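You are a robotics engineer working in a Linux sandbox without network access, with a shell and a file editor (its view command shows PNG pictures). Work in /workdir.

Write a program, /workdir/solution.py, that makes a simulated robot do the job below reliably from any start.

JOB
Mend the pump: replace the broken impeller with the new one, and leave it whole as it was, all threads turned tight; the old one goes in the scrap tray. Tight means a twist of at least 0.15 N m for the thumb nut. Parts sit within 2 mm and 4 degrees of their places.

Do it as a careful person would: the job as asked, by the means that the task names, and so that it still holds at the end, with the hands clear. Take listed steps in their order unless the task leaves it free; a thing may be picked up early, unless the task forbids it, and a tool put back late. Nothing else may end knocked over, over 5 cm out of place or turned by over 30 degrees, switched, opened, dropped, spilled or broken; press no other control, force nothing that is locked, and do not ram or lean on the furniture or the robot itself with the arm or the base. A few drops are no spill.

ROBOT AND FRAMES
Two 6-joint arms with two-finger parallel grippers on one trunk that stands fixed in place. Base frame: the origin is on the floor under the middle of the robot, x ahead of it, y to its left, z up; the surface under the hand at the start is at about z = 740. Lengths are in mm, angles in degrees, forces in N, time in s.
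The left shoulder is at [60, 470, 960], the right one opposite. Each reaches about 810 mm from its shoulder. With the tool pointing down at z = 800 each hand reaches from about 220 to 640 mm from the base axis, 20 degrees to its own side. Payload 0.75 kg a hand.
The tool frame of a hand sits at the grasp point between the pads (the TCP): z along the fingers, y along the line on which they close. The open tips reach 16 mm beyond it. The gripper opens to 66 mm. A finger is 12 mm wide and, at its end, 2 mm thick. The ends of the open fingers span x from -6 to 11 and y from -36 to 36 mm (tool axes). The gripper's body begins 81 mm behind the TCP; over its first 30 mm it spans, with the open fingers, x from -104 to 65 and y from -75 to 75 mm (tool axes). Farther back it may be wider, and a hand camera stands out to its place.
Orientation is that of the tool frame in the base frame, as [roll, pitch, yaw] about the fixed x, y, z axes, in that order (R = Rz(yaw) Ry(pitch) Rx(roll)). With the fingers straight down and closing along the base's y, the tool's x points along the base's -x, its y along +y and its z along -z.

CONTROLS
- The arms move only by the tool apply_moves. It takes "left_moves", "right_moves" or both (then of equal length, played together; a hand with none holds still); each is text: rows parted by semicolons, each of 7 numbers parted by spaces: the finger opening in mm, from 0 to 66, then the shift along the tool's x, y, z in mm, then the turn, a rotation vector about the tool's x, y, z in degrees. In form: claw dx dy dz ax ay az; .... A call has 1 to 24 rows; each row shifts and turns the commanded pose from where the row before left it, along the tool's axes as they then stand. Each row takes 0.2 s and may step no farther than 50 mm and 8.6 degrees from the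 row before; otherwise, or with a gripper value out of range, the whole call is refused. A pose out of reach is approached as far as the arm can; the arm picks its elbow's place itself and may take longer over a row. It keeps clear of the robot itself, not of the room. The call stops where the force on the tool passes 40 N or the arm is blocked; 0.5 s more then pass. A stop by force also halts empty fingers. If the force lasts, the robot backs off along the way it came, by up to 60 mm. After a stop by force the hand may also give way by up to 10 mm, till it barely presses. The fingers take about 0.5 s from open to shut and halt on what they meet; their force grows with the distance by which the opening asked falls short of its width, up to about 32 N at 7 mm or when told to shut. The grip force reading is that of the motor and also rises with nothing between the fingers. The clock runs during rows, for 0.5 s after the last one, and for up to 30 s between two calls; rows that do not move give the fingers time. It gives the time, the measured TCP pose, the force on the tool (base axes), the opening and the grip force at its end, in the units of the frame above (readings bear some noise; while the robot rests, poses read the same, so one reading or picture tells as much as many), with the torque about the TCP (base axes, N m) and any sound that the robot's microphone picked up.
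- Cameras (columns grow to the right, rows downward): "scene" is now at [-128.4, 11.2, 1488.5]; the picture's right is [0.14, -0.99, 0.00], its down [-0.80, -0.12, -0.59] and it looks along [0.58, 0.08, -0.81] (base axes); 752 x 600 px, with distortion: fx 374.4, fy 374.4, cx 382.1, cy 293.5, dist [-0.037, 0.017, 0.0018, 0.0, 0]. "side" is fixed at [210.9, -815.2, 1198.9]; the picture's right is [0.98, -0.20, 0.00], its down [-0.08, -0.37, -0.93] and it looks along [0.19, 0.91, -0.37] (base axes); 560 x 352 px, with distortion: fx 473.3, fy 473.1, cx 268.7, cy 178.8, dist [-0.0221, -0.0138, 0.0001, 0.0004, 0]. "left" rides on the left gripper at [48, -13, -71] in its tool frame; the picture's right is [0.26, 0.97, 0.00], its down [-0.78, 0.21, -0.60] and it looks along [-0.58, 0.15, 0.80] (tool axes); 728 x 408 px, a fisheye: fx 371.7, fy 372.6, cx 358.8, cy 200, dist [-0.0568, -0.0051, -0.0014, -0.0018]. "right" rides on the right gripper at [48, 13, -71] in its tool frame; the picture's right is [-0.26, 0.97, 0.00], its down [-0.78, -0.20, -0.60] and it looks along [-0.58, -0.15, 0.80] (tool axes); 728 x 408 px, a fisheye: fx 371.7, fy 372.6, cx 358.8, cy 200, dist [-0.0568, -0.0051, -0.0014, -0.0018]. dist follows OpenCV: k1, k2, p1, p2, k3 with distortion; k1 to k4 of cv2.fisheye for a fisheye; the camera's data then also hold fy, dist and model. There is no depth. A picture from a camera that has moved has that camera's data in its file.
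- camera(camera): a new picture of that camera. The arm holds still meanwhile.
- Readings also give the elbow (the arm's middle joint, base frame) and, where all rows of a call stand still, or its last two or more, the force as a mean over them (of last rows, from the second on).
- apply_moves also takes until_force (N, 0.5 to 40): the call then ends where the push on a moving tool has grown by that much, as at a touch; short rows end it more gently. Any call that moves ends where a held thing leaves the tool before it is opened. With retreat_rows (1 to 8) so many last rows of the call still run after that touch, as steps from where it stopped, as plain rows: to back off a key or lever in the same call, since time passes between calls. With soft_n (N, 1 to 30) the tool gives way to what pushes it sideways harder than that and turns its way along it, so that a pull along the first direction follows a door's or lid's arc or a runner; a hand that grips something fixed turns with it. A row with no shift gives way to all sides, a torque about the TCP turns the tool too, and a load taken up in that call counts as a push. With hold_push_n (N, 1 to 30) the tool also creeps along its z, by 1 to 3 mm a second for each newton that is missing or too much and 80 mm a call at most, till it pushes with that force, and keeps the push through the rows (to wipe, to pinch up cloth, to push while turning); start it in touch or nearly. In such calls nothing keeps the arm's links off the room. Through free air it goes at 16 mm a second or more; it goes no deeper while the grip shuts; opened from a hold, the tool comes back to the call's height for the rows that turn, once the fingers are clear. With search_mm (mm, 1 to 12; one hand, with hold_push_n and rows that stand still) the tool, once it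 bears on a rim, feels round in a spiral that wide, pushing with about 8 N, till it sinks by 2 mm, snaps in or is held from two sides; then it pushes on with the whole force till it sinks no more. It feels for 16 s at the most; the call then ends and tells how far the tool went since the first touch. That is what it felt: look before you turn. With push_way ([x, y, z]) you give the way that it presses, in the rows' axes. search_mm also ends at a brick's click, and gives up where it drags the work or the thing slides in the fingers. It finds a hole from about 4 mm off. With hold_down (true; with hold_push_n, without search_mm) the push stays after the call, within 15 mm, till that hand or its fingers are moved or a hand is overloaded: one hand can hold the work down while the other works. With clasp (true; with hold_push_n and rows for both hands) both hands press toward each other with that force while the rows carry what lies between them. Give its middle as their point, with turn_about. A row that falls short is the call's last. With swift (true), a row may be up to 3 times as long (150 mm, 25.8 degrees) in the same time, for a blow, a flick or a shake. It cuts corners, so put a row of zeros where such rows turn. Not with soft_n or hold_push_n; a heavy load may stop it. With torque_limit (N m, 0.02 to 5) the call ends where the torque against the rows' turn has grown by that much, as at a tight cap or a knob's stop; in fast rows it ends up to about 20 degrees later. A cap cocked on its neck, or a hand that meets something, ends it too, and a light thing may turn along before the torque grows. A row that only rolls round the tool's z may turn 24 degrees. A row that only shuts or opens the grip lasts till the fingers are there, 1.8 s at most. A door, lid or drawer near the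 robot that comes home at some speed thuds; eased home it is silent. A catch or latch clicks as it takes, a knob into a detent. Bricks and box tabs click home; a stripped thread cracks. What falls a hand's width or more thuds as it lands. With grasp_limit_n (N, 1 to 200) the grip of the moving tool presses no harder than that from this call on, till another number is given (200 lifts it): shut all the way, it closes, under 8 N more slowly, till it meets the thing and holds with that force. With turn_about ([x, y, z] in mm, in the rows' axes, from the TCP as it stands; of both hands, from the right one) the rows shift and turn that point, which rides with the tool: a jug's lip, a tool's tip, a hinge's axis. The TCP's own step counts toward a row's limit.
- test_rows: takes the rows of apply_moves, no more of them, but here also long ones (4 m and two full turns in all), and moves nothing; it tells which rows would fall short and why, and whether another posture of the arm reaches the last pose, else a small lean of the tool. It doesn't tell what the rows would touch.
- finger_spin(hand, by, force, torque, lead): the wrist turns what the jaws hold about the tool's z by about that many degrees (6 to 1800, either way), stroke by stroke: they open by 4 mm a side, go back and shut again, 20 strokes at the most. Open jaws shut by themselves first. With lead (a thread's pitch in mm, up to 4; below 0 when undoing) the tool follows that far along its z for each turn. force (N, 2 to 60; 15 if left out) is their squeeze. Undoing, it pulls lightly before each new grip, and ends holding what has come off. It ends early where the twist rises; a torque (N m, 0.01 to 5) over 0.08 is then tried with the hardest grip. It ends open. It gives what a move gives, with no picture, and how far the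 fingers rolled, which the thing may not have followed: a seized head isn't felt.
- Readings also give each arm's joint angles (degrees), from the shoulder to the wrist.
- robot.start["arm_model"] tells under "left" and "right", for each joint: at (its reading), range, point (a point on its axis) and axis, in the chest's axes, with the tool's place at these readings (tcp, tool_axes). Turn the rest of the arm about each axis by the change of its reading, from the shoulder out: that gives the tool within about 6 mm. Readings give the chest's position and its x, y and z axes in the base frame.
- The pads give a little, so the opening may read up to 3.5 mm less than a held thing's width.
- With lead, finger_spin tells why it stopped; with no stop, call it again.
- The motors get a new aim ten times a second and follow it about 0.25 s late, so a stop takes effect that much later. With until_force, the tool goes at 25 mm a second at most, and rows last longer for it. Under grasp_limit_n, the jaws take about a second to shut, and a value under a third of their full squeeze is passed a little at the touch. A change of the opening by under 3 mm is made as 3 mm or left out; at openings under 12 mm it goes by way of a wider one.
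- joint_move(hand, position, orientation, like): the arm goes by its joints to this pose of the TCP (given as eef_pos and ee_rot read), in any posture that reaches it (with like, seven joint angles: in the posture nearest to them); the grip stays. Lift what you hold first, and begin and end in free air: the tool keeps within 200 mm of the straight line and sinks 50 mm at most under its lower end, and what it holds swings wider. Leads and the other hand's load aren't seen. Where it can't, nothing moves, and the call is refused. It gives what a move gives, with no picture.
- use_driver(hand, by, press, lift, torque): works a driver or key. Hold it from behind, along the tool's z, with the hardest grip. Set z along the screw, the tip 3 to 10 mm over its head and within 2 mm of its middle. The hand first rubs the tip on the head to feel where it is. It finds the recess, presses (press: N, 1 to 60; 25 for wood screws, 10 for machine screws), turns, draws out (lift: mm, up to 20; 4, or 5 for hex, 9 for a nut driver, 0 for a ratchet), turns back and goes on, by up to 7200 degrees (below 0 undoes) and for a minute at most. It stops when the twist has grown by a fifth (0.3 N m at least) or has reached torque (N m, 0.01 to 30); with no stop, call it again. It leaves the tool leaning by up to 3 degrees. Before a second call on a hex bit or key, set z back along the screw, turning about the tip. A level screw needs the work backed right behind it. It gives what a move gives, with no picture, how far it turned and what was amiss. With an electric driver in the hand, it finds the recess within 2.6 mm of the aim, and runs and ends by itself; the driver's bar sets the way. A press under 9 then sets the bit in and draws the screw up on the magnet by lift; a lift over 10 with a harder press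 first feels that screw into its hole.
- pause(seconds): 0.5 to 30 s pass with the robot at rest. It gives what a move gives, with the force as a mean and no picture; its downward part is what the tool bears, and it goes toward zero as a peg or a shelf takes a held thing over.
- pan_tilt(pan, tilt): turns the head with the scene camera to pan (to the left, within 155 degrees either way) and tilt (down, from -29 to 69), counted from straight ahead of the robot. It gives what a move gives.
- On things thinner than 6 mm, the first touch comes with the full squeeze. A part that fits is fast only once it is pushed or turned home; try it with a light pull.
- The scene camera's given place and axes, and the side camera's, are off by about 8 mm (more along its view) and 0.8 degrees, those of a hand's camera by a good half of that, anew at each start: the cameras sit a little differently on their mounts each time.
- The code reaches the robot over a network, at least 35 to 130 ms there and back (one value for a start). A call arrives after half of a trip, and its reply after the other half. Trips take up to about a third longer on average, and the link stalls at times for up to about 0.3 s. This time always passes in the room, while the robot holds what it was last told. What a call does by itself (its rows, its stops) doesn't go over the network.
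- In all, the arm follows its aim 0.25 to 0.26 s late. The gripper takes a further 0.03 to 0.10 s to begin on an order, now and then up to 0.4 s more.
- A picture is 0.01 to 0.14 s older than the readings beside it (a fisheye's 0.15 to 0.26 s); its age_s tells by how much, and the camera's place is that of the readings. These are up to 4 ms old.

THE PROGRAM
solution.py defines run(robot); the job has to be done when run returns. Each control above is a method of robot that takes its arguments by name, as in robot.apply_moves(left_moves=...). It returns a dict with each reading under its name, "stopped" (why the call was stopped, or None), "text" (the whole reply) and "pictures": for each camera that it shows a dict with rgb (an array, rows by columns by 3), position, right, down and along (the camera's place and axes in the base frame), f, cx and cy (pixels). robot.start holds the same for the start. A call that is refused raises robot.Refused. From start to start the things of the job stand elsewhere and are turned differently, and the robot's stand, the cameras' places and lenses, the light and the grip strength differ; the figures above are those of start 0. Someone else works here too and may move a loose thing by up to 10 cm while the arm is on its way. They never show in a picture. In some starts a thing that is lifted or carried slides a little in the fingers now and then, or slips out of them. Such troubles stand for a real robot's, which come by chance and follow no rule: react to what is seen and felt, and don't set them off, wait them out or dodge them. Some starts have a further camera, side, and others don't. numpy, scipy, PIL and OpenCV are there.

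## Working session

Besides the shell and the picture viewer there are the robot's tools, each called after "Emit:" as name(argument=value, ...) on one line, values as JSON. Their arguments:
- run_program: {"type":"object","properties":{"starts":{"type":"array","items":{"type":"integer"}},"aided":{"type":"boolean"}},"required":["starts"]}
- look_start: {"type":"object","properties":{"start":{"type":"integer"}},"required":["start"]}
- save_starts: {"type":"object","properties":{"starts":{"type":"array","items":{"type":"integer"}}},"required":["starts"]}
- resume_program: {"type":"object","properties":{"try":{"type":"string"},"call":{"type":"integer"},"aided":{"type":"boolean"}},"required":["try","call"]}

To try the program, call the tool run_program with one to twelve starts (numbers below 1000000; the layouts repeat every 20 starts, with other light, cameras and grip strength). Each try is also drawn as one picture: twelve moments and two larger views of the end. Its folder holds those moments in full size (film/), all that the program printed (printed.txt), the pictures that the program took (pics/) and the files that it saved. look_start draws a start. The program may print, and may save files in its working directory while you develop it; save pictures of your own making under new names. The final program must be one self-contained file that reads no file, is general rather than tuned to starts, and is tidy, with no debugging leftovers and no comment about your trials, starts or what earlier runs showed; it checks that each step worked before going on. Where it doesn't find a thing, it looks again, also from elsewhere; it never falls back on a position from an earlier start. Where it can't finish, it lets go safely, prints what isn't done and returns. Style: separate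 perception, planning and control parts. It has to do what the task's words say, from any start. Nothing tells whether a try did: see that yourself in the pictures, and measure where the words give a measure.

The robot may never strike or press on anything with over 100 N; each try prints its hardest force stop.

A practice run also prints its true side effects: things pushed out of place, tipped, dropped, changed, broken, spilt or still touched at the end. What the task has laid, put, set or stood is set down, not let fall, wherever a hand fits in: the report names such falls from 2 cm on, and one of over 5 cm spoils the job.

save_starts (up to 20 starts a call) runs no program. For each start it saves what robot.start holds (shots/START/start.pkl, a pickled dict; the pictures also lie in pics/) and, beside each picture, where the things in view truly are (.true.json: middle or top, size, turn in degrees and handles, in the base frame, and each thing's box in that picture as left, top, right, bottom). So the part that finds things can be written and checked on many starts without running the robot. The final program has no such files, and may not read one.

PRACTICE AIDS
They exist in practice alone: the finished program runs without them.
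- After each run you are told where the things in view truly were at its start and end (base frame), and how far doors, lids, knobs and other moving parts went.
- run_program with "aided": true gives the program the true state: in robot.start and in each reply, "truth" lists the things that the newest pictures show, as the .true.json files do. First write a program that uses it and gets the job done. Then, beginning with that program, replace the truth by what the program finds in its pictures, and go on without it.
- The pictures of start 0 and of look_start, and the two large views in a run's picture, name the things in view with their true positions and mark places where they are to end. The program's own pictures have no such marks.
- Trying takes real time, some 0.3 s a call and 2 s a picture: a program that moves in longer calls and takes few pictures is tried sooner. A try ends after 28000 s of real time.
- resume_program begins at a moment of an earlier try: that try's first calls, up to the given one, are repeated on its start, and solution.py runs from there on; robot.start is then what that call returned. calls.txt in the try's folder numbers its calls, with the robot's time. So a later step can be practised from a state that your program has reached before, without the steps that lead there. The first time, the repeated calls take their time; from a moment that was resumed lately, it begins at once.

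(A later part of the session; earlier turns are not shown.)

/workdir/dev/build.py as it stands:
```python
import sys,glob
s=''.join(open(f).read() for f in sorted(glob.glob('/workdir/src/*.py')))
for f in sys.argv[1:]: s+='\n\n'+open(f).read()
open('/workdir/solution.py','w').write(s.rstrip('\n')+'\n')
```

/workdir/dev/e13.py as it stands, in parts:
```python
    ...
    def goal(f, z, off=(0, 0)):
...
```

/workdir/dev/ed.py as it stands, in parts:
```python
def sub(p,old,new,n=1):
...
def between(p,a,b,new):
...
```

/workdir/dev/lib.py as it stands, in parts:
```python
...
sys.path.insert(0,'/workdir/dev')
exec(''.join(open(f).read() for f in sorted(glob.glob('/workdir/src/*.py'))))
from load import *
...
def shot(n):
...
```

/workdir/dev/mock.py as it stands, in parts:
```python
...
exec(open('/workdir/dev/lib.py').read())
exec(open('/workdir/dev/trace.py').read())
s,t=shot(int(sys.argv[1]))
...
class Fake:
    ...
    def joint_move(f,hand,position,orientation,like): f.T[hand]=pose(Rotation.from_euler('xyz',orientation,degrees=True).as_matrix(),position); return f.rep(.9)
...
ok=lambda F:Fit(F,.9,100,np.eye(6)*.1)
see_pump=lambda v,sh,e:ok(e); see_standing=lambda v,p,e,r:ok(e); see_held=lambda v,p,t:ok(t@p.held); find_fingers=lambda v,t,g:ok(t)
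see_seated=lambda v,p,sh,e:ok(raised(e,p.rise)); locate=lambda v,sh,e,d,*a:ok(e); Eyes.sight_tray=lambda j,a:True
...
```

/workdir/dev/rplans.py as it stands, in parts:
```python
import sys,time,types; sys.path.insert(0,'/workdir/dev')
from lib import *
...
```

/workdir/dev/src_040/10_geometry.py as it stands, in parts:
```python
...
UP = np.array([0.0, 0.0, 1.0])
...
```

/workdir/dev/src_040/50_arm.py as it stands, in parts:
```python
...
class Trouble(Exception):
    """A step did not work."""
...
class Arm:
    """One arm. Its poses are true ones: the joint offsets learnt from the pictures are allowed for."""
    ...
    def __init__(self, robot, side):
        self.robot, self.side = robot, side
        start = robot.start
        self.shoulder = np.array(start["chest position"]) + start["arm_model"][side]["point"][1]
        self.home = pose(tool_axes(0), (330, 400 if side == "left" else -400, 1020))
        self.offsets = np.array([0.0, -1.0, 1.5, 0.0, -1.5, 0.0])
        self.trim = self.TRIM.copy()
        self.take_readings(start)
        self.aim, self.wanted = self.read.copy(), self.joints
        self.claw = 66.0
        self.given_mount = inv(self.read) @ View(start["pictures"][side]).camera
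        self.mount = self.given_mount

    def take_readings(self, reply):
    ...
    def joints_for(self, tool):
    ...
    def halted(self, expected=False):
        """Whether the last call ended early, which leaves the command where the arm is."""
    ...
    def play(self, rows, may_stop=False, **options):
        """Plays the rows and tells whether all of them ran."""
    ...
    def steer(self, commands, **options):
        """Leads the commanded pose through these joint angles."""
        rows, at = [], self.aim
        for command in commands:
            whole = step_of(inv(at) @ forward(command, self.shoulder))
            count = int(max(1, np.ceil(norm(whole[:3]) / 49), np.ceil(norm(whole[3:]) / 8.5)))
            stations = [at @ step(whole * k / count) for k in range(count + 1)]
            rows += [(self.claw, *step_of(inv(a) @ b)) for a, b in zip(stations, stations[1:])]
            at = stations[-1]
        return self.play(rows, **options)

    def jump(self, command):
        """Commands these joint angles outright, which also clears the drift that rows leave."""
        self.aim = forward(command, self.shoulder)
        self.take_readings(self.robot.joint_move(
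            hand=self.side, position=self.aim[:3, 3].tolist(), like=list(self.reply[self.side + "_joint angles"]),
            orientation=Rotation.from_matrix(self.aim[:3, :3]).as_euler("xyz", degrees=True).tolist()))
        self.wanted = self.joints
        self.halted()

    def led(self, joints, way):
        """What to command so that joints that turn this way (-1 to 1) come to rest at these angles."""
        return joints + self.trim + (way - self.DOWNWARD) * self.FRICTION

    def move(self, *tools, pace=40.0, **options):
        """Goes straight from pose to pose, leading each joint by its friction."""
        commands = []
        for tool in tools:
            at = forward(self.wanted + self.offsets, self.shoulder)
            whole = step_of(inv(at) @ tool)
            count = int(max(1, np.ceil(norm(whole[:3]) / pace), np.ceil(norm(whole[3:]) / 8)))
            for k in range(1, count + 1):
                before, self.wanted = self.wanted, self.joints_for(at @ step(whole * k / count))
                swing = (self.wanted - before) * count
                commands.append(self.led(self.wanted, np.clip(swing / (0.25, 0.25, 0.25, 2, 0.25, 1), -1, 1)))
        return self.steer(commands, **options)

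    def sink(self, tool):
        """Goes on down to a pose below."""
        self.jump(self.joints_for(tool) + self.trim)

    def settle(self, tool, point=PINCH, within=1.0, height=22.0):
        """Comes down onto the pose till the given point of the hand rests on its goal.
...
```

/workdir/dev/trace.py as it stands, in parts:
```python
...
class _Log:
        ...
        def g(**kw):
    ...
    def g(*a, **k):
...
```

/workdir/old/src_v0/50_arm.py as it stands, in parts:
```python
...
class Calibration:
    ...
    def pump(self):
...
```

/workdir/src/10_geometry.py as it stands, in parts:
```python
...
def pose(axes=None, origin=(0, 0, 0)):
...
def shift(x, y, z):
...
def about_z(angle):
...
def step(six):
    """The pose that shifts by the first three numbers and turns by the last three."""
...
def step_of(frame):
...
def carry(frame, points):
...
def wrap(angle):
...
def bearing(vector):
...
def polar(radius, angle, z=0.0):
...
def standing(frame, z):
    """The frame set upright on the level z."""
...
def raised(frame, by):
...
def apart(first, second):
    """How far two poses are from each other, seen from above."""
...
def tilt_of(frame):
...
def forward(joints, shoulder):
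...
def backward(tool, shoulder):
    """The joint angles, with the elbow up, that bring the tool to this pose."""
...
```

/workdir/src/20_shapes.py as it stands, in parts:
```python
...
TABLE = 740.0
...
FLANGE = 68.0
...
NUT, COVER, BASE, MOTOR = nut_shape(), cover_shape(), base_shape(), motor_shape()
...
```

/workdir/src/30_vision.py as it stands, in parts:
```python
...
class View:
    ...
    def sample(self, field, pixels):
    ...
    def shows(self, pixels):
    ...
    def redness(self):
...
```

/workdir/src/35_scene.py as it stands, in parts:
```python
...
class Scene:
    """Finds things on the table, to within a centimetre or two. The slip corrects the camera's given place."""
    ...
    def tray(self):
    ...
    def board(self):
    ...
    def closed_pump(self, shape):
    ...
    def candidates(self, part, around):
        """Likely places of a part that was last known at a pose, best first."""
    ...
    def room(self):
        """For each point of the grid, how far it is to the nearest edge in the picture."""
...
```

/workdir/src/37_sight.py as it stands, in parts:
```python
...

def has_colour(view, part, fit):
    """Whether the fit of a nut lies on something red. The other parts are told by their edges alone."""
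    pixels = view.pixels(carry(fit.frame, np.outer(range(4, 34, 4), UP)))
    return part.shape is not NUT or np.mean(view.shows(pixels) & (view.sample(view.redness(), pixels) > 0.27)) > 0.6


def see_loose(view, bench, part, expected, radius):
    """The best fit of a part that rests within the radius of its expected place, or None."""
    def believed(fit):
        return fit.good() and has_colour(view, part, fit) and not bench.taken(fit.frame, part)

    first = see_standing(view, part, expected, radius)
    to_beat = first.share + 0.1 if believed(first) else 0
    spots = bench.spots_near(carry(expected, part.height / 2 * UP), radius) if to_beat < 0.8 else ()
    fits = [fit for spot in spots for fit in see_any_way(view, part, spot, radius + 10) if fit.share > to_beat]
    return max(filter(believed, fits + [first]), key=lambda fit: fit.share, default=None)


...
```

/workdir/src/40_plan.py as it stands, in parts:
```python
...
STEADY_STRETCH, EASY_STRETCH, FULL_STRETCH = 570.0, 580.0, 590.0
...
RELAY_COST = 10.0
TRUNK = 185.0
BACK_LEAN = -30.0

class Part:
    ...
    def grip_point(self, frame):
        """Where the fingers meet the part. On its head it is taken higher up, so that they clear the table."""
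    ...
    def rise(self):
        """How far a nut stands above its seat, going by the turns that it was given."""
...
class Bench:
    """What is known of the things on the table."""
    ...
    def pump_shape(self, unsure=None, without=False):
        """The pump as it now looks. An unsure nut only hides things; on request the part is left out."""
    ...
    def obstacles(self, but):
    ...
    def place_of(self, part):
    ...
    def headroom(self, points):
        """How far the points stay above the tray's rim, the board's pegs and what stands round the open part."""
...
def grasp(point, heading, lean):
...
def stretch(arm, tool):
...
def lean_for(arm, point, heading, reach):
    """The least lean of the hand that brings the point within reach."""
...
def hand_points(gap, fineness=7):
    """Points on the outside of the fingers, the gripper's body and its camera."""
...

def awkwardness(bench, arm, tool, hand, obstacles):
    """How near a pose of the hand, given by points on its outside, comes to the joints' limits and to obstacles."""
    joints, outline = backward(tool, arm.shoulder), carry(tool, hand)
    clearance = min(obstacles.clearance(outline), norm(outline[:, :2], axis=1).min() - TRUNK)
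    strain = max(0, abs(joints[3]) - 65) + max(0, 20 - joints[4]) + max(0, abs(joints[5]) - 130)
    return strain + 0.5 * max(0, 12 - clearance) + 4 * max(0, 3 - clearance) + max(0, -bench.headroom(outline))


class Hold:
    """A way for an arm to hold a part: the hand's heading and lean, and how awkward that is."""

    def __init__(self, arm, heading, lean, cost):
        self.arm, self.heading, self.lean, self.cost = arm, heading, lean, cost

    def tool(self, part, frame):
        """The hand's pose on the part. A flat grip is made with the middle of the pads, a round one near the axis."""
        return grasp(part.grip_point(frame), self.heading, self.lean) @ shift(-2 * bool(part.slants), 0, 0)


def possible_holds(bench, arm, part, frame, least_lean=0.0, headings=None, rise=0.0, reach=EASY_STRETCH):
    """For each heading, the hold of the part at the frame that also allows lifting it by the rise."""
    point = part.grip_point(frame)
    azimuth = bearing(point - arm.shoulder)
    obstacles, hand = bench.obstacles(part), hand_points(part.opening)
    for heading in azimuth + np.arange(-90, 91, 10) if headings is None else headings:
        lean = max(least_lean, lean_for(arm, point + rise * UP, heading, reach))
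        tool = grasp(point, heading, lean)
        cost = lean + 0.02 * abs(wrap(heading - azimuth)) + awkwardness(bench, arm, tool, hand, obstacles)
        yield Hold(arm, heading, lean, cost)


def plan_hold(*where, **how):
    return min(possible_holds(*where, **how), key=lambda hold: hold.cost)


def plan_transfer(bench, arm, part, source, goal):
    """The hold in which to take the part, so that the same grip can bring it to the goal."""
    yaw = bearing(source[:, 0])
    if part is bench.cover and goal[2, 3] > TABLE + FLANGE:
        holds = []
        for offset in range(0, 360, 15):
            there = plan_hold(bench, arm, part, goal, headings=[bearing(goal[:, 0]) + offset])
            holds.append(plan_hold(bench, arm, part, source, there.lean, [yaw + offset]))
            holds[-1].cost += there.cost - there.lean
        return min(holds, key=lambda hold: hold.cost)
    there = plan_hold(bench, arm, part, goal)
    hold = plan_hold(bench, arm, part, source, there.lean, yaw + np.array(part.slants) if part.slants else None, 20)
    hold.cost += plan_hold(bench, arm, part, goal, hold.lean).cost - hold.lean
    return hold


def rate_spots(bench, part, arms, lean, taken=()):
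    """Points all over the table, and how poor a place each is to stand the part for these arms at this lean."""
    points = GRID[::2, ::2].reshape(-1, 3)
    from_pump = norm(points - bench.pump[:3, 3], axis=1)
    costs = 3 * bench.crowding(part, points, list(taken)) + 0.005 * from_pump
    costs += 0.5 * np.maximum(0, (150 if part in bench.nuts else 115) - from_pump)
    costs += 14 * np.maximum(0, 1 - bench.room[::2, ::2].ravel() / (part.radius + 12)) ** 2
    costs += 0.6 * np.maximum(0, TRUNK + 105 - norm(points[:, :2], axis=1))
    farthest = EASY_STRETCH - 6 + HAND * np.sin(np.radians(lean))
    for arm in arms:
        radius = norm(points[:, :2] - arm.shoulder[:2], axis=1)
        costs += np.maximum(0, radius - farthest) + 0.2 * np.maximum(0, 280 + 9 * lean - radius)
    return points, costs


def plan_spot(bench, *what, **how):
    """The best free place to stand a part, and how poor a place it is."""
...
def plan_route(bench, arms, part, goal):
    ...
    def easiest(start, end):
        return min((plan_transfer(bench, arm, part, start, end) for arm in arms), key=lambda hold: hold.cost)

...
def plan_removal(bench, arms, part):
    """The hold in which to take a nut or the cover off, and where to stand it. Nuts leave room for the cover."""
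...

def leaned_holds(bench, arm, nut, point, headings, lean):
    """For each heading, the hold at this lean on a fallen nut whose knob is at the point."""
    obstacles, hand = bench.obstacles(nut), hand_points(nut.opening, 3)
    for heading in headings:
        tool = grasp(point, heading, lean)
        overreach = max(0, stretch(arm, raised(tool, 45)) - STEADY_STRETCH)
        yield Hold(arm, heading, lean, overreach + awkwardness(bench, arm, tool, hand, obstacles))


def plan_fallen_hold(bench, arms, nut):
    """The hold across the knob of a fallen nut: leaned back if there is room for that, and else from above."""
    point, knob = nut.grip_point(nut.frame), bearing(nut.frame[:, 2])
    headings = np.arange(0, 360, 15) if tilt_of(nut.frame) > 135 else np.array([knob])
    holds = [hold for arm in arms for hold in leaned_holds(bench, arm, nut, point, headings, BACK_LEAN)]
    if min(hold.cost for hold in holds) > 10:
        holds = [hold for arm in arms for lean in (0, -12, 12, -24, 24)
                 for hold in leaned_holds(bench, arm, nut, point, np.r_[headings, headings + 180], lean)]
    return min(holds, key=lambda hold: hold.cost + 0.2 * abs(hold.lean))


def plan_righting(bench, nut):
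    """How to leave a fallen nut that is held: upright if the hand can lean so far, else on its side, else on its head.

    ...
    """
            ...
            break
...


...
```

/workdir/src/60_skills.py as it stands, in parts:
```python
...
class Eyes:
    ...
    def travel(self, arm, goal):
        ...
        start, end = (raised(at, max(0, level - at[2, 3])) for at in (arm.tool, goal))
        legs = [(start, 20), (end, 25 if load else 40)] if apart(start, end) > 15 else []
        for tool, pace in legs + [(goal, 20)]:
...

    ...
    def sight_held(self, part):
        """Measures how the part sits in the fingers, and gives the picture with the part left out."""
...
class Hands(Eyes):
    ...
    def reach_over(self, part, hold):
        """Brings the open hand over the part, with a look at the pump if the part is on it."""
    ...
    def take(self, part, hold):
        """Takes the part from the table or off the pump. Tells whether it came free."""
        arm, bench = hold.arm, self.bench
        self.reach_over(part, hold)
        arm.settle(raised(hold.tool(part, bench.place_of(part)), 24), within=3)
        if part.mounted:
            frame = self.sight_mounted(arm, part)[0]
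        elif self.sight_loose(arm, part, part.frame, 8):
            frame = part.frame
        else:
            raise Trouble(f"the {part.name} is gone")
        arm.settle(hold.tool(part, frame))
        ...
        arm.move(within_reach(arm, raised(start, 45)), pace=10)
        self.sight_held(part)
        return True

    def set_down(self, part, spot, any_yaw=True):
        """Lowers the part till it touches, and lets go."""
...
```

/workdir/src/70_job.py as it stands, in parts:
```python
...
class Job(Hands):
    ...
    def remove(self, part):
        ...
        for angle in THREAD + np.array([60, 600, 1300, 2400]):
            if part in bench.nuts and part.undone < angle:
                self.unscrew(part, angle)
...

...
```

```bash
cd /workdir && cat > /tmp/ed2.py <<'E'
import sys; sys.path.insert(0,'/workdir/dev')
from ed import *
S='/workdir/src/'
between(S+'37_sight.py','def has_colour(','def see_loose(','''def has_colour(view, part, fit):
    """Whether the fit of a nut lies on something red. The other parts are told by their edges alone."""
    body = [polar(radius, angle, z) for radius, z in ((5, 6), (5, 16), (9, 26), (9, 34)) for angle in range(0, 360, 45)]
    pixels = view.pixels(carry(fit.frame, body))
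    red = view.sample(view.redness(), pixels[view.shows(pixels)]) > 0.27
    return part.shape is not NUT or 2 * red.sum() > len(red)


''')
P=S+'40_plan.py'
sub(P,'TRUNK = 185.0\n','TRUNK = 190.0\nUNEASY, UNSAFE = 10.0, 30.0\n')
between(P,'def awkwardness(','def plan_transfer(','''class Hold:
    """A way for an arm to hold a part: the hand's heading and lean, the risk of that, and its cost in all."""

    def __init__(self, arm, heading, lean):
        self.arm, self.heading, self.lean = arm, heading, lean
        self.risk = self.cost = 0.0

    def tool(self, part, frame):
        """The hand's pose on the part, tilted along with one that is propped on an edge.

        A flat grip is made with the middle of the pads, a round one near the hand's axis.
        """
        level = standing(frame, frame[2, 3]) if 7 < tilt_of(frame) < 45 else frame
        tool = grasp(part.grip_point(level), self.heading, self.lean) @ shift(-2 * bool(part.slants), 0, 0)
        return frame @ inv(level) @ tool


class Judge:
    """Rates poses of the open hand round a part."""

    def __init__(self, bench, part, fineness=7):
        self.bench, self.obstacles, self.hand = bench, bench.obstacles(part), hand_points(part.opening, fineness)

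    def risk(self, arm, tool):
        """How near the pose comes to the arm's limits and to obstacles."""
        joints, outline = backward(tool, arm.shoulder), carry(tool, self.hand)
        clearance = min(self.obstacles.clearance(outline), norm(outline[:, :2], axis=1).min() - TRUNK)
        strain = [abs(joints[3]) - 65, 20 - joints[4], abs(joints[5]) - 130, stretch(arm, tool) - FULL_STRETCH]
        closeness = [0.5 * (12 - clearance), 4 * (3 - clearance), -3 * self.bench.headroom(outline)]
        return np.maximum(0, strain + closeness).sum()

    def rated(self, hold, tool, surcharge):
        """The hold with its risk and cost. A pose like one at which a pick has failed costs more."""
        failures = sum(norm(step_of(inv(tool) @ other)) < 25 for other in hold.arm.failures)
        hold.risk = self.risk(hold.arm, tool)
        hold.cost = hold.risk + surcharge + 15 * failures
        return hold


def possible_holds(bench, arm, part, frame, least_lean=0.0, headings=None, rise=0.0, reach=EASY_STRETCH):
    """For each heading, the hold of the part at the frame that also allows lifting it by the rise."""
    point, judge = part.grip_point(frame), Judge(bench, part)
    azimuth = bearing(point - arm.shoulder)
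    for heading in azimuth + np.arange(-90, 91, 10) if headings is None else headings:
        hold = Hold(arm, heading, max(least_lean, lean_for(arm, point + rise * UP, heading, reach)))
        yield judge.rated(hold, hold.tool(part, frame), hold.lean + 0.02 * abs(wrap(heading - azimuth)))


def cheapest(holds):
    return min(holds, key=lambda hold: hold.cost)


def plan_hold(*where, **how):
    return cheapest(possible_holds(*where, **how))


''')
between(P,'def plan_transfer(','def rate_spots(','''def plan_transfer(bench, arm, part, source, goal):
    """The hold in which to take the part, so that the same grip can bring it to the goal."""
    yaw, holds = bearing(source[:, 0]), []
    if part is bench.cover and goal[2, 3] > TABLE + FLANGE:
        for offset in range(0, 360, 15):
            there = plan_hold(bench, arm, part, goal, headings=[bearing(goal[:, 0]) + offset])
            holds.append(plan_hold(bench, arm, part, source, there.lean, [yaw + offset]))
            holds[-1].cost += there.cost - there.lean
        return cheapest(holds)
    least_lean, headings = plan_hold(bench, arm, part, goal).lean, yaw + np.array(part.slants) if part.slants else None
    for more_lean in (0, 12, 24):
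        holds.append(plan_hold(bench, arm, part, source, least_lean + more_lean, headings, 20))
        holds[-1].cost += plan_hold(bench, arm, part, goal, holds[-1].lean).cost - holds[-1].lean
        if holds[-1].risk < UNEASY:
            break
    return cheapest(holds)


''')
sub(P,'return min((plan_transfer(bench, arm, part, start, end) for arm in arms), key=lambda hold: hold.cost)','return cheapest(plan_transfer(bench, arm, part, start, end) for arm in arms)')
between(P,'def leaned_holds(','def plan_righting(','''def leaned_holds(bench, arm, nut, point, headings, lean):
    """For each heading, the hold at this lean on a fallen nut whose knob is at the point."""
    judge = Judge(bench, nut, 3)
    for heading in headings:
        tool = grasp(point, heading, lean)
        yield judge.rated(Hold(arm, heading, lean), tool, max(0, stretch(arm, raised(tool, 45)) - STEADY_STRETCH))


def plan_fallen_hold(bench, arms, nut):
    """The hold across the knob of a fallen nut: leaned back if there is room for that, and else as there is room."""
    point, knob = nut.grip_point(nut.frame), bearing(nut.frame[:, 2])
    headings = np.arange(0, 360, 15) if tilt_of(nut.frame) > 135 else np.array([knob])
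    holds = [hold for arm in arms for hold in leaned_holds(bench, arm, nut, point, headings, BACK_LEAN)]
    if cheapest(holds).cost > UNEASY:
        holds += [hold for arm in arms for lean in (0, -12, 12, -24, 24, 36)
                  for hold in leaned_holds(bench, arm, nut, point, np.r_[headings, headings + 180], lean)]
    return min(holds, key=lambda hold: hold.cost + 0.2 * abs(hold.lean))


''')
A=S+'50_arm.py'
sub(A,"        self.claw = 66.0\n","        self.claw = 66.0\n        self.failures = []\n")
between(A,'    def jump(','    def led(','''    def jump(self, command):
        """Commands these joint angles outright, which also clears the drift that rows leave."""
        aim = forward(command, self.shoulder)
        try:
            self.take_readings(self.robot.joint_move(
                hand=self.side, position=aim[:3, 3].tolist(), like=list(self.reply[self.side + "_joint angles"]),
                orientation=Rotation.from_matrix(aim[:3, :3]).as_euler("xyz", degrees=True).tolist()))
            self.aim = aim
            self.halted()
        except self.robot.Refused:
            self.steer([command])
        self.wanted = self.joints

''')
between(A,'    def move(','    def sink(','''    def move(self, *tools, pace=40.0):
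        """Goes straight from pose to pose, leading each joint by its friction. A long roll keeps off the joint's end."""
        commands = []
        for tool in tools:
            at, roll = forward(self.wanted + self.offsets, self.shoulder), self.joints_for(tool)[5] - self.wanted[5]
            roll *= abs(roll) > 120
            whole = step_of(inv(at) @ tool @ pose(about_z(-roll)))
            count = int(max(1, np.ceil(norm(whole[:3]) / pace), np.ceil(norm(whole[3:] + roll * UP) / 8)))
            for share in np.arange(1, count + 1) / count:
                station = at @ step(whole * share) @ pose(about_z(roll * share))
                before, self.wanted = self.wanted, self.joints_for(station)
                swing = (self.wanted - before) * count
                commands.append(self.led(self.wanted, np.clip(swing / (0.25, 0.25, 0.25, 2, 0.25, 1), -1, 1)))
        self.steer(commands)

''')
K=S+'60_skills.py'
sub(K,"legs = [(start, 20), (end, 25 if load else 40)] if apart(start, end) > 15 else []","near = apart(start, end) < 15 and norm(step_of(inv(start) @ end)[3:]) < 30\n        legs = [] if near else [(start, 20), (end, 25 if load else 40)]")
sub(K,'''        arm, bench = hold.arm, self.bench
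        self.reach_over(part, hold)
        arm.settle(raised(hold.tool(part, bench.place_of(part)), 24), within=3)
''','''        arm, bench = hold.arm, self.bench
        if part.loose and hold.risk > UNSAFE:
            raise Trouble(f"the {part.name} lies where no hand can safely take it")
        failures = arm.failures
        if part.loose:
            arm.failures = failures + [hold.tool(part, part.frame)]
        self.reach_over(part, hold)
        arm.settle(raised(hold.tool(part, bench.place_of(part)), 24), within=3)
''')
sub(K,'''        self.sight_held(part)
        return True
''','''        self.sight_held(part)
        arm.failures = failures
        return True
''')
sub(S+'70_job.py','part.undone < angle:','part.undone < angle - 60:')
E
cat dev/ed.py; python3 /tmp/ed2.py; grep -n "\.move(.*may_stop\|\.move(.*until\|= .*\.move(\|steer(" src/*.py dev/trace.py; cat dev/trace.py; cat dev/plans.py dev/rplans.py
```

```text
def sub(p,old,new,n=1):
    s=open(p).read(); assert s.count(old)==n,(p,old,s.count(old)); open(p,'w').write(s.replace(old,new))
def between(p,a,b,new):
    s=open(p).read(); i=s.index(a); j=s.index(b,i) if b else len(s); open(p,'w').write(s[:i]+new+s[j:])
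src/50_arm.py:76:    def steer(self, commands, **options):
src/50_arm.py:97:            self.steer([command])
src/50_arm.py:117:        self.steer(commands)
src/50_arm.py:145:        self.steer([self.led(self.wanted, (1 - share) * self.DOWNWARD)])
import pickle as _pk, traceback as _tb, time as _time, types as _types
np.set_printoptions(precision=1, suppress=True, linewidth=200)
_T = _types.SimpleNamespace(out=None, robot=None, depth=0, fits=[], job=None, hook=None)
def say(*a):
    r = _T.robot
    print('%4d %4.0f' % (len(r.log) - 1, r.now), ' ' * _T.depth, *[('%.2f' % x if isinstance(x, float) else x) for x in a], file=_T.out, flush=True)
class _Log:
    def __init__(s, robot):
        s._r = robot; s.start = robot.start; s.Refused = robot.Refused; s.now = 0; s.truth = robot.start.get('truth', [])
        s.log = [('start', {}, s._slim(robot.start), None)]
    def _slim(s, r):
        o = {k: v for k, v in r.items() if k != 'pictures'}
        o['pictures'] = {c: {k: v for k, v in p.items() if k != 'rgb'} for c, p in r.get('pictures', {}).items()}
        return o
    def __getattr__(s, name):
        f = getattr(s._r, name)
        def g(**kw):
            try: r = f(**kw)
            except s.Refused as e:
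                s.log.append((name, kw, {'refused': str(e), 'pictures': {}}, None)); say('REFUSED', e); raise
            s.log.append((name, kw, s._slim(r), None)); s.now = r.get('time', s.now)
            if name == 'camera': s.truth = r.get('truth', [])
            odd = [l for l in r.get('text', '').split('\n') if 'heard' in l or 'out of reach' in l]
            if r.get('stopped') or odd: say('!!', str(r.get('stopped'))[:70], *[o[:90] for o in odd])
            return r
        return g
def _true(name, near=None):
    c = [t for t in _T.robot.truth if t['name'].endswith(name) and 'centre' in t]
    if not c: return ''
    t = min(c, key=lambda t: norm(np.array(t['centre'])[:2] - near[:2, 3]) if near is not None else 0)
    return 'true %s y%.0f t%.0f' % ([round(x) for x in t['centre']], t['yaw'], t.get('tilt', 0))
def _f(F): return 'None' if F is None else '(%.1f %.1f %.1f y%.1f t%.1f)' % (*F[:3, 3], bearing(F[:, 0]), tilt_of(F))
def _wrap(owner, name, before=None, after=None):
    get, put = (owner.__getitem__, owner.__setitem__) if isinstance(owner, dict) else (lambda n: getattr(owner, n), lambda n, v: setattr(owner, n, v))
    f = get(name)
    def g(*a, **k):
        if before: say(name, *before(*a, **k)); _T.depth += 1
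        n = len(_T.robot.log)
        try: r = f(*a, **k)
        finally:
            if before: _T.depth -= 1
        _T.calls = len(_T.robot.log) - n
        if after: say(name + '>', *after(r, *a, **k))
        return r
    put(name, g)
def _fit(tag):
    def after(r, view, shape, expected, *a):
        if isinstance(shape, Part):
            expected = expected @ shape.held if tag == 'held' else expected; name = shape.name; shape = shape.shape
        else: name = 'motor'
        if _T.hook: _T.hook(tag, view, shape, expected, r)
        return '%.2f/%d' % (r.share, r.count), 'd', step_of(inv(expected) @ r.frame), _f(r.frame), _true(name, r.frame)
    return after
def _hold(h): return '%s h%.0f l%.0f c%.1f' % (h.arm.side, h.heading, h.lean, h.cost)
def _arm(a): return 'p', carry(a.tool, PINCH), 'F', np.array(a.reply[a.side + '_force']), 'tw %.2f gap %.1f' % (a.twist, a.gap)
def instrument():
    G = globals()
    _wrap(G, 'see_pump', after=_fit('pump')); _wrap(G, 'see_held', after=_fit('held')); _wrap(G, 'see_standing', after=_fit('standing'))
    _wrap(G, 'find_fingers', after=lambda r, v, t, g: ('%.2f/%d' % (r.share, r.count), step_of(inv(t) @ r.frame)))
    _wrap(G, 'plan_sweep', after=lambda r, *a: (np.array(r),))
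    _wrap(Calibration, 'forget_pump', after=lambda *a: ())
    _wrap(Arm, 'settle', after=lambda r, a, t, point=PINCH, *x, **k: ('n%d' % (_T.calls // 3), carry(a.tool, point) - carry(t, point), 'reach %.0f' % stretch(a, t)))
    _wrap(Arm, 'grip', after=lambda r, a, *x, **k: _arm(a))
    _wrap(Eyes, 'survey', after=lambda r, j: ('pump', _f(j.bench.pump), 'board', _f(j.bench.board), _true('board'), 'tray', _f(j.bench.tray), _true('tray')))
    _wrap(Eyes, 'calibrate', lambda j, a: (a.side,), lambda r, j, a: (a.offsets, _f(j.bench.pump)))
    _wrap(Eyes, 'align_head', after=lambda r, j: (j.slip,))
    _wrap(Eyes, 'sight_mounted', after=lambda r, j, a, p: (p.name, r[1], _true(p.name, r[0])))
    _wrap(Eyes, 'sight_tray', after=lambda r, j, a: (r, _f(j.bench.tray), _true('tray')))
    for n in ('search','find_lost'): _wrap(Eyes, n, lambda j, p: (p.name,))
    _wrap(Eyes, 'find_pump', lambda j: (), lambda r, j: (_f(j.bench.pump), _true('motor')))
    _wrap(Eyes, 'sight_loose', after=lambda r, j, a, p, e, rad: (r, p.name, 'at', _f(e), '->', _f(p.frame), _true(p.name, e)))
    _wrap(Hands, 'take', lambda j, p, h: (p.name, _hold(h)), lambda r, j, p, h: (r, *_arm(h.arm)))
    _wrap(Hands, 'set_down', lambda j, p, s, **k: (p.name, _f(s)))
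    _wrap(Hands, 'let_go', lambda j, p: _arm(p.arm))
    _wrap(Hands, 'dock', lambda j, p: (p.name, 'lean %.0f' % lean_of(p)))
    _wrap(Hands, 'sight_both', after=lambda r, j, p: (step_of(inv(p.hover) @ r[1]),))
    _wrap(Hands, 'height_of', after=lambda r, j, p: (r, *_arm(p.arm)))
    _wrap(Hands, 'press_home', lambda j, p: ()); _wrap(Arm, 'press', after=lambda r, a, f: (r, *_arm(a)))
    _wrap(Hands, 'stroke', after=lambda r, j, n, a, s, ang, *k: ('%.0f undone %.0f' % (ang, n.undone), *_arm(a)))
    _wrap(Hands, 'try_twist', after=lambda r, j, n, a, m: (float(r), *_arm(a)))
    _wrap(Job, 'recover', lambda j, t: ('*****', t))
    for n in ('remove', 'mount'): _wrap(Job, n, lambda j, p: ('=====', p.name))
    _wrap(Job, 'scrap', lambda j: ('=====',))
_run = run
def run(robot, out='dev.txt', dump=True):
    _T.out = open(out, 'w'); _T.robot = w = _Log(robot); instrument()
    try:
        _run(w)
        r = w.camera(camera='scene'); say('END', *[(t['name'], t['centre'], t['yaw'], t.get('tilt')) for t in w.truth if 'centre' in t and any(x in t['name'] for x in ('pump m', 'pump c', 'nut', 'imp', 'tray'))])
    except Exception:
        print(_tb.format_exc()[-600:]); say(_tb.format_exc())
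    finally:
        if dump: _pk.dump(w.log, open('log.pkl', 'wb'))
import sys,time,types; sys.path.insert(0,'/workdir/dev')
from lib import *
ims=[]
for n in range(20):
    s,t=shot(n); rb=types.SimpleNamespace(start=s); arms=[Arm(rb,'left'),Arm(rb,'right')]
    B=Bench(); S=Scene(s['pictures']['scene'],(0,0,0)); B.pump=S.closed_pump(B.pump_shape()); B.board=S.board(); B.tray=newest(S.tray(),upright(540,-260,TABLE,-90)); B.room=S.room(); o=''; t0=time.time()
    B.new.frame=standing(S.candidates(B.new,raised(B.board,6))[0],TABLE+6)
    im=S.view.sample(S.view.rgb,S.ground)[...,::-1].copy(); im[B.room==0]//=2
    def mark(F,r,c): cv2.circle(im,(int((F[1,3]+600)/3),int((F[0,3]-180)/3)),int(r/3),c,2)
    for p in B.nuts:
        h=min((plan_hold(B,a,p,B.place_of(p),reach=STEADY_STRETCH) for a in arms),key=lambda h:h.cost); lo,hi=plan_sweep(B,p,h.arm,h.tool(p,B.place_of(p))); o+=' %s%2.0f:%3.0f'%(h.arm.side[0],h.lean,hi-lo)
    o+=' |'
    for p in B.nuts+[B.cover]:
        h,sp=plan_removal(B,arms,p); sf=plan_spot(B,p,[h.arm],h.lean)[1]; p.mounted=False; p.frame=sp; mark(sp,p.radius,(0,255,0) if h.arm.side=='left' else (255,128,0)); o+=' %s%2.0f/%2.0f'%(h.arm.side[0],h.lean,sf)
    for p,goal in ((B.old,plan_scrap_spot(B,arms)),(B.new,B.pump@B.new.hover)):
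        o+=' |'
        for k in range(3):
            h,sp=plan_route(B,arms,p,goal); o+=' %s%2.0f/%2.0f'%(h.arm.side[0],h.lean,h.cost); p.mounted=False
            if sp is None: break
            p.frame=sp@pose(about_z(bearing(sp[:3,3]-h.arm.shoulder))); mark(sp,24,(0,255,255) if p is B.new else (255,0,255))
        p.frame=goal
    B.new.mounted=True; o+=' |'
    for p in [B.cover]+B.nuts:
        h,sp=plan_route(B,arms,p,B.pump@p.hover); o+=' %s%2.0f/%2.0f%s'%(h.arm.side[0],h.lean,h.cost,'' if sp is None else 'R'); p.mounted=True
    print('%2d'%n,o,'%.0fs'%(time.time()-t0)); ims.append(im[::-1,::-1][30:,50:370])
cv2.imwrite('view/m.jpg',np.vstack([np.hstack(ims[k:k+5]) for k in range(0,20,5)]))
import sys,time,types; sys.path.insert(0,'/workdir/dev')
from lib import *
rnd=np.random.default_rng(0)
for n in map(int,sys.argv[1:]):
    s,t=shot(n); rb=types.SimpleNamespace(start=s); arms=[Arm(rb,'left'),Arm(rb,'right')]
    B=Bench(); S=Scene(s['pictures']['scene'],(0,0,0)); B.pump=S.closed_pump(B.pump_shape()); B.board=S.board(); B.tray=newest(S.tray(),upright(540,-260,TABLE,-90)); B.room=S.room()
    for p in B.nuts+[B.cover]:
        h,sp=plan_removal(B,arms,p); p.mounted=False; p.frame=sp
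    B.old.mounted=False; B.old.frame=raised(B.tray,4); B.new.mounted=B.cover.mounted=True
    for p in B.nuts:
        park=p.frame; t0=time.time()
        while True:
            pt=park[:3,3]+polar(rnd.uniform(20,100),rnd.uniform(0,360))
            if B.margin(pt)>-30 and norm(pt[:2]-B.pump[:2,3])>75: break
        p.frame=B.spot_at(pt)@pose(about_z(rnd.uniform(0,360)))@(ON_HEAD if rnd.random()<.3 else ON_SIDE); o='%2d (%3.0f %4.0f) t%3.0f'%(n,*pt[:2],tilt_of(p.frame))
        for k in range(5):
            if not p.fallen: break
            h=plan_fallen_hold(B,arms,p); p.arm=h.arm; p.held=inv(h.tool(p,p.frame))@p.frame; g=plan_righting(B,p); T=hand_for(p,g); j=backward(T,h.arm.shoulder)
            o+=' | %s l%3.0f c%4.1f s%4.0f ->(%3.0f %4.0f) t%3.0f j%3.0f %3.0f'%(h.arm.side[0],h.lean,h.cost,lean_of(p),*g[:2,3],tilt_of(g),j[3],j[4]); p.arm=None
            p.frame=g if not 95<tilt_of(g)<133 else B.spot_at(carry(g,20*UP))@pose(about_z(bearing(g[:,2])))@ON_SIDE
        print(o,'%.0fs'%(time.time()-t0)); p.frame=park
```

```bash
cd /workdir && python3 - <<'E'
import sys; sys.path.insert(0,'/workdir/dev')
from ed import *
S='/workdir/src/'
sub(S+'40_plan.py','failures = sum(norm(step_of(inv(tool) @ other)) < 25 for other in hold.arm.failures)','failures = sum(norm(step_of(inv(tool) @ other) / (8, 8, 8, 25, 25, 25)) < 1 for other in hold.arm.failures)')
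sub(S+'50_arm.py','def steer(self, commands, **options):','def steer(self, commands):')
sub(S+'50_arm.py','        return self.play(rows, **options)\n','        self.play(rows)\n')
sub('/workdir/dev/trace.py',"return '%s h%.0f l%.0f c%.1f' % (h.arm.side, h.heading, h.lean, h.cost)","return '%s h%.0f l%.0f c%.1f r%.1f' % (h.arm.side, h.heading, h.lean, h.cost, h.risk)")
sub('/workdir/dev/mock.py','see_pump=lambda','has_colour=lambda v,p,f:True; see_pump=lambda')
E
(python3 dev/plans.py > /tmp/plans.txt 2>&1 &) ; for n in 2 11; do timeout 250 python3 dev/mock.py $n 2>&1 | tail -4; grep -c LIMIT /tmp/mock$n.txt; done; sleep 100; cat /tmp/plans.txt
```

```text
Done: screw thumb nut 1 tight.
Done: screw thumb nut 2 tight.
Done: screw thumb nut 3 tight.
1121.3999999999971 1021 90
0
Done: screw thumb nut 1 tight.
Done: screw thumb nut 2 tight.
Done: screw thumb nut 3 tight.
1067.8999999999996 967 95
0
```

```bash
cd /workdir && (timeout 400 python3 dev/rplans.py 0 2 6 11 13 17 2>&1 | cut -c1-260); sleep 60; cat /tmp/plans.txt
```

```text
 0 (339  214) t180 | l l-30 c 0.0 s 150 ->(418  217) t108 j-63  47 | l l-30 c 0.4 s  51 ->(415  145) t  3 j-54  66 5s
 0 (529   28) t 81 | r l 36 c14.8 s -45 ->(455  -59) t 81 j 59  29 | r l-30 c 0.0 s  51 ->(439 -115) t  3 j 53  68 5s
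 0 (328 -169) t180 | r l-30 c 0.0 s 150 ->(330 -165) t108 j-63  48 | r l-30 c 0.0 s  51 ->(415 -145) t  3 j 43  82 5s
 2 (513 -269) t180 | r l-30 c 0.0 s 150 ->(419 -254) t108 j-60  50 | r l-30 c 0.0 s  51 ->(528 -236) t  3 j 55  65 5s
 2 (484 -311) t 81 | r l  0 c 3.6 s -81 ->(535 -216) t 81 j -0  58 | r l-30 c 0.0 s  51 ->(505 -217) t  3 j 46  80 5s
 2 (490 -308) t 81 | r l  0 c 0.0 s -81 ->(535 -216) t 81 j  0  58 | r l-30 c 0.0 s  51 ->(480 -236) t  3 j 59  60 4s
 6 (458  184) t 81 | l l  0 c 0.0 s  81 ->(494  111) t 81 j -0  68 | l l-30 c 0.0 s  51 ->(468  224) t  3 j-60  59 4s
 6 (322  191) t 81 | l l  0 c 0.0 s  81 ->(374  183) t 81 j  0  45 | l l-30 c 0.0 s  51 ->(474  212) t  3 j-60  59 4s
 6 (529  180) t 81 | l l  0 c 4.1 s -81 ->(379  199) t 81 j  0  47 | l l-30 c 0.0 s  51 ->(474  236) t  3 j-59  60 4s
11 (441 -134) t 81 | r l 24 c 0.2 s 105 ->(440 -237) t 81 j-30  53 | r l-30 c 0.0 s  51 ->(395  -95) t  3 j-47  77 4s
11 (391   17) t 81 | l l-30 c 0.0 s  51 ->(412   17) t  3 j 53  69 1s
11 (412 -183) t 81 | r l-30 c 4.4 s  51 ->(331  -49) t  3 j 64  55 1s
13 (337  -83) t180 | l l-30 c 3.0 s 150 ->(553  280) t108 j-39  82 | l l-30 c 0.0 s  51 ->(456  200) t  3 j-63  56 5s
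13 (600  230) t180 | l l-30 c 0.0 s 150 ->(485  218) t108 j 44  71 | l l-30 c 0.0 s  51 ->(463  199) t  3 j-49  73 4s
13 (352  138) t180 | l l-30 c 0.0 s 150 ->(449  272) t108 j 62  49 | l l-30 c 0.0 s  51 ->(505  259) t  3 j-44  82 4s
17 (527  -52) t 81 | r l 12 c33.3 s  93 ->(282 -148) t 81 j-18  42 | r l-30 c 0.0 s  51 ->(498 -122) t  3 j 60  57 4s
17 (387   75) t 81 | l l-30 c 0.0 s  51 ->(409  115) t  3 j-44  82 1s
17 (387 -264) t 81 | r l  0 c87.8 s -81 ->(290 -141) t 81 j  0  40 | r l-30 c 0.0 s  51 ->(503 -353) t  3 j-57  62 4s
 0  l 0: 55 l 0:105 r 0:105 | l 0/ 1 l 0/ 1 r 0/ 1 r 0/ 1 | r 0/ 0 | l 0/ 0 | r 0/ 2 l 0/ 0 l 0/ 0 r 0/ 0 6s
 1  l 0: 70 l 0:105 r 0:105 | l 0/ 1 l 0/ 1 r 0/ 1 l 0/ 1 | r 0/ 0 | l 0/ 1 | l 0/ 1 l 0/ 0 l 0/ 0 r 0/ 0 6s
 2  r14: 50 r 3: 40 r 0:105 | r12/ 1 r 1/ 1 r 0/ 1 r 0/ 1 | r13/13 | l28/35 | r 0/ 2 r12/12 r 1/ 1 r 0/ 0 17s
 3  r 0: 70 r 0: 55 r 0:105 | r 0/ 1 r 0/ 1 r 0/ 1 r 0/ 1 | r 0/ 0 | l 0/ 1 r 0/ 2 | r 0/ 3 r 0/ 1 r 0/ 0 r 0/ 0 9s
 4  r14: 45 l 5:100 r 0:105 | r10/ 1 r 2/ 1 r 0/ 1 l18/ 8 | r 0/ 0 | l16/16 | l18/19 r10/10 r 2/ 3 r 0/ 0 13s
 5  r 4: 40 r14: 45 r 0:105 | r 3/ 1 r10/ 1 r 0/ 1 r 0/ 1 | r 0/ 1 | l 0/ 1 r 5/ 6 | r 0/ 2 r 3/ 3 r10/10 r 0/ 0 8s
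 6  l 0: 70 l 0:105 l 0: 55 | l 0/ 1 l 0/ 1 l 0/ 1 l 0/ 1 | l 8/ 8 r 0/ 0 | l 0/ 2 | l 0/ 1 l 0/ 0 l 0/ 0 l 0/ 0 9s
 7  r10: 50 l 3: 90 r 0:105 | r 7/ 1 l 1/ 1 r 0/ 1 r 0/ 1 | r 0/ 0 | l 0/ 1 r 0/ 1 | r 0/ 2 r 7/ 7 l 1/ 1 r 0/ 0 9s
 8  r 0: 65 l 0:105 r 0:105 | r 0/ 1 r 0/ 1 r 0/ 1 l 3/ 1 | r 0/ 0 | l 1/ 1 | l 4/ 6 r 0/ 0 r 0/ 0 r 0/ 0 6s
 9  r 0: 70 r 0: 65 r 0:105 | r 0/ 1 r 0/ 1 r 0/ 1 r 0/ 1 | r 0/ 0 | l16/17 | r 0/ 2 r 0/ 0 r 0/ 0 r 0/ 0 9s
10  l22: 55 l 0:100 r 3: 95 | l19/ 1 l 0/ 1 r 1/ 1 r16/ 1 | l 7/ 7 r 0/ 0 | l 6/ 7 | r17/19 l19/19 l 0/ 0 r 1/ 1 18s
11  r22: 45 r 0: 90 r 6:140 | r20/ 1 r 0/ 1 r 4/ 1 r 7/ 1 | r 6/ 6 | l 0/ 0 r 5/ 6 | r 7/ 8 r20/20 r 0/ 0 r 4/ 4 14s
12  r 0: 60 r 0: 60 r 0:105 | r 0/ 1 r 0/ 1 r 0/ 1 r 0/ 2 | r 0/ 0 | l 0/ 1 r11/11 | r 0/ 2 r 0/ 0 r 0/ 0 r 0/ 0 10s
13  l13: 45 l 0:105 l 0: 95 | l11/ 1 l 0/ 1 l 0/ 1 l 0/ 1 | l 0/ 0 r 4/ 4 | l 0/ 0 | l 0/ 2 l11/11 l 0/ 0 l 0/ 1 12s
14  l12: 50 l 0:105 l 2: 55 | l 9/ 1 l 0/ 1 l 0/ 1 l10/ 3 | l 0/ 0 r 0/ 0 | l 0/ 1 | l 6/ 8 l 9/ 9 l 0/ 0 l 0/ 0 11s
15  l16: 70 l 0:105 r 9:325 | l10/ 1 l 0/ 1 r 6/ 1 l 8/ 1 | l 7/ 7 r 0/ 0 | l 6/ 7 | l 8/ 9 l10/10 l 0/ 0 r 6/ 6 14s
16  r 5: 50 r 0:100 r 0:105 | r 3/ 1 r 0/ 1 r 0/ 1 r 0/ 2 | r 0/ 0 | l 0/ 1 r 0/ 2 | r 0/ 2 r 3/ 3 r 0/ 0 r 0/ 0 9s
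17  r 7: 50 l 0:105 r 0:105 | r 5/ 1 l 0/ 1 r 0/ 1 r 0/ 1 | r 0/ 0 | l 5/ 6 | r 0/ 1 r 5/ 5 l 0/ 0 r 0/ 0 6s
18  l 0: 65 l 0:105 l 0: 70 | l 0/ 1 l 0/ 1 l 0/ 1 l 0/ 1 | l 0/ 0 r 0/ 0 | l 0/ 1 | l 0/ 2 l 0/ 0 l 0/ 0 l 0/ 0 9s
19  l 0: 70 l 0:105 r 0:105 | l 0/ 1 l 0/ 1 r 0/ 1 l 0/ 1 | r 0/ 0 | l 0/ 0 | l 0/ 1 l 0/ 0 l 0/ 0 r 0/ 0 7s
```

```bash
cd /workdir && grep -n "take new\|take broken\|set_down new\|dock new" runs/040_start22/dev.txt | head; cat > /tmp/p2.py <<'E'
import sys,time,types; sys.path.insert(0,'/workdir/dev')
from lib import *
s,t=shot(2); rb=types.SimpleNamespace(start=s); arms=[Arm(rb,'left'),Arm(rb,'right')]
B=Bench(); S=Scene(s['pictures']['scene'],(0,0,0)); B.pump=S.closed_pump(B.pump_shape()); B.board=S.board(); B.tray=S.tray(); B.room=S.room()
B.new.frame=standing(S.candidates(B.new,raised(B.board,6))[0],TABLE+6)
for p in B.nuts+[B.cover]:
    h,sp=plan_removal(B,arms,p); p.mounted=False; p.frame=sp
B.old.mounted=False; B.old.frame=raised(B.tray,4)
p=B.new; goal=B.pump@p.hover; print(p.frame[:3,3],bearing(p.frame[:,0]),goal[:3,3],[q.frame[:2,3] for q in B.parts[:4]])
for a in arms:
    h=plan_transfer(B,a,p,p.frame,goal); print('direct',a.side,h.heading,h.lean,h.cost,h.risk)
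for lean in (0,6,12,18,24):
    spot,poor=plan_spot(B,p,arms,lean); f=cheapest(plan_transfer(B,a,p,p.frame,spot) for a in arms); g=cheapest(plan_transfer(B,a,p,spot,goal) for a in arms)
    print(lean,spot[:2,3],'%.1f'%poor,f.arm.side,f.lean,'%.1f'%f.cost,g.arm.side,g.lean,'%.1f'%g.cost)
E
python3 /tmp/p2.py
```

```text
471:1062 1267   take broken impeller right h45 l16 c16.0
493:1110 1324   take new impeller left h256 l31 c32.5
500:1128 1348   dock new impeller lean 31
[504.71 207.87 746.  ] -28.535651857980266 [460.82 -72.19 829.  ] [array([ 426., -288.]), array([ 570., -288.]), array([ 474., -324.]), array([ 498., -234.])]
direct left -28.535651857980266 28.0 34.92688496842069 6.887148868990154
direct right 61.46434814201973 90.0 345.03280249915656 231.01457287641017
0 [420.  18.] 81.5 left 0.0 0.2 left 28.0 28.8
6 [420.  18.] 56.8 left 0.0 0.2 left 28.0 28.8
12 [420.  18.] 45.4 left 0.0 0.2 left 28.0 28.8
18 [420.  18.] 45.4 left 0.0 0.2 left 28.0 28.8
24 [444.  66.] 36.6 left 0.0 0.8 left 28.0 28.9
```

```bash
cd /workdir && timeout 500 python3 dev/mock.py 3 dev/e17.py 2>&1 | tail -5; grep -c LIMIT /tmp/mock3.txt; python3 dev/build.py dev/trace.py dev/e17.py; mkdir -p dev/src_042 && cp src/*.py dev/src_042/
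```

```text
## remove head True
## mount head True
## remove side True
## mount side True
658.8999999999971 724 118
0
```

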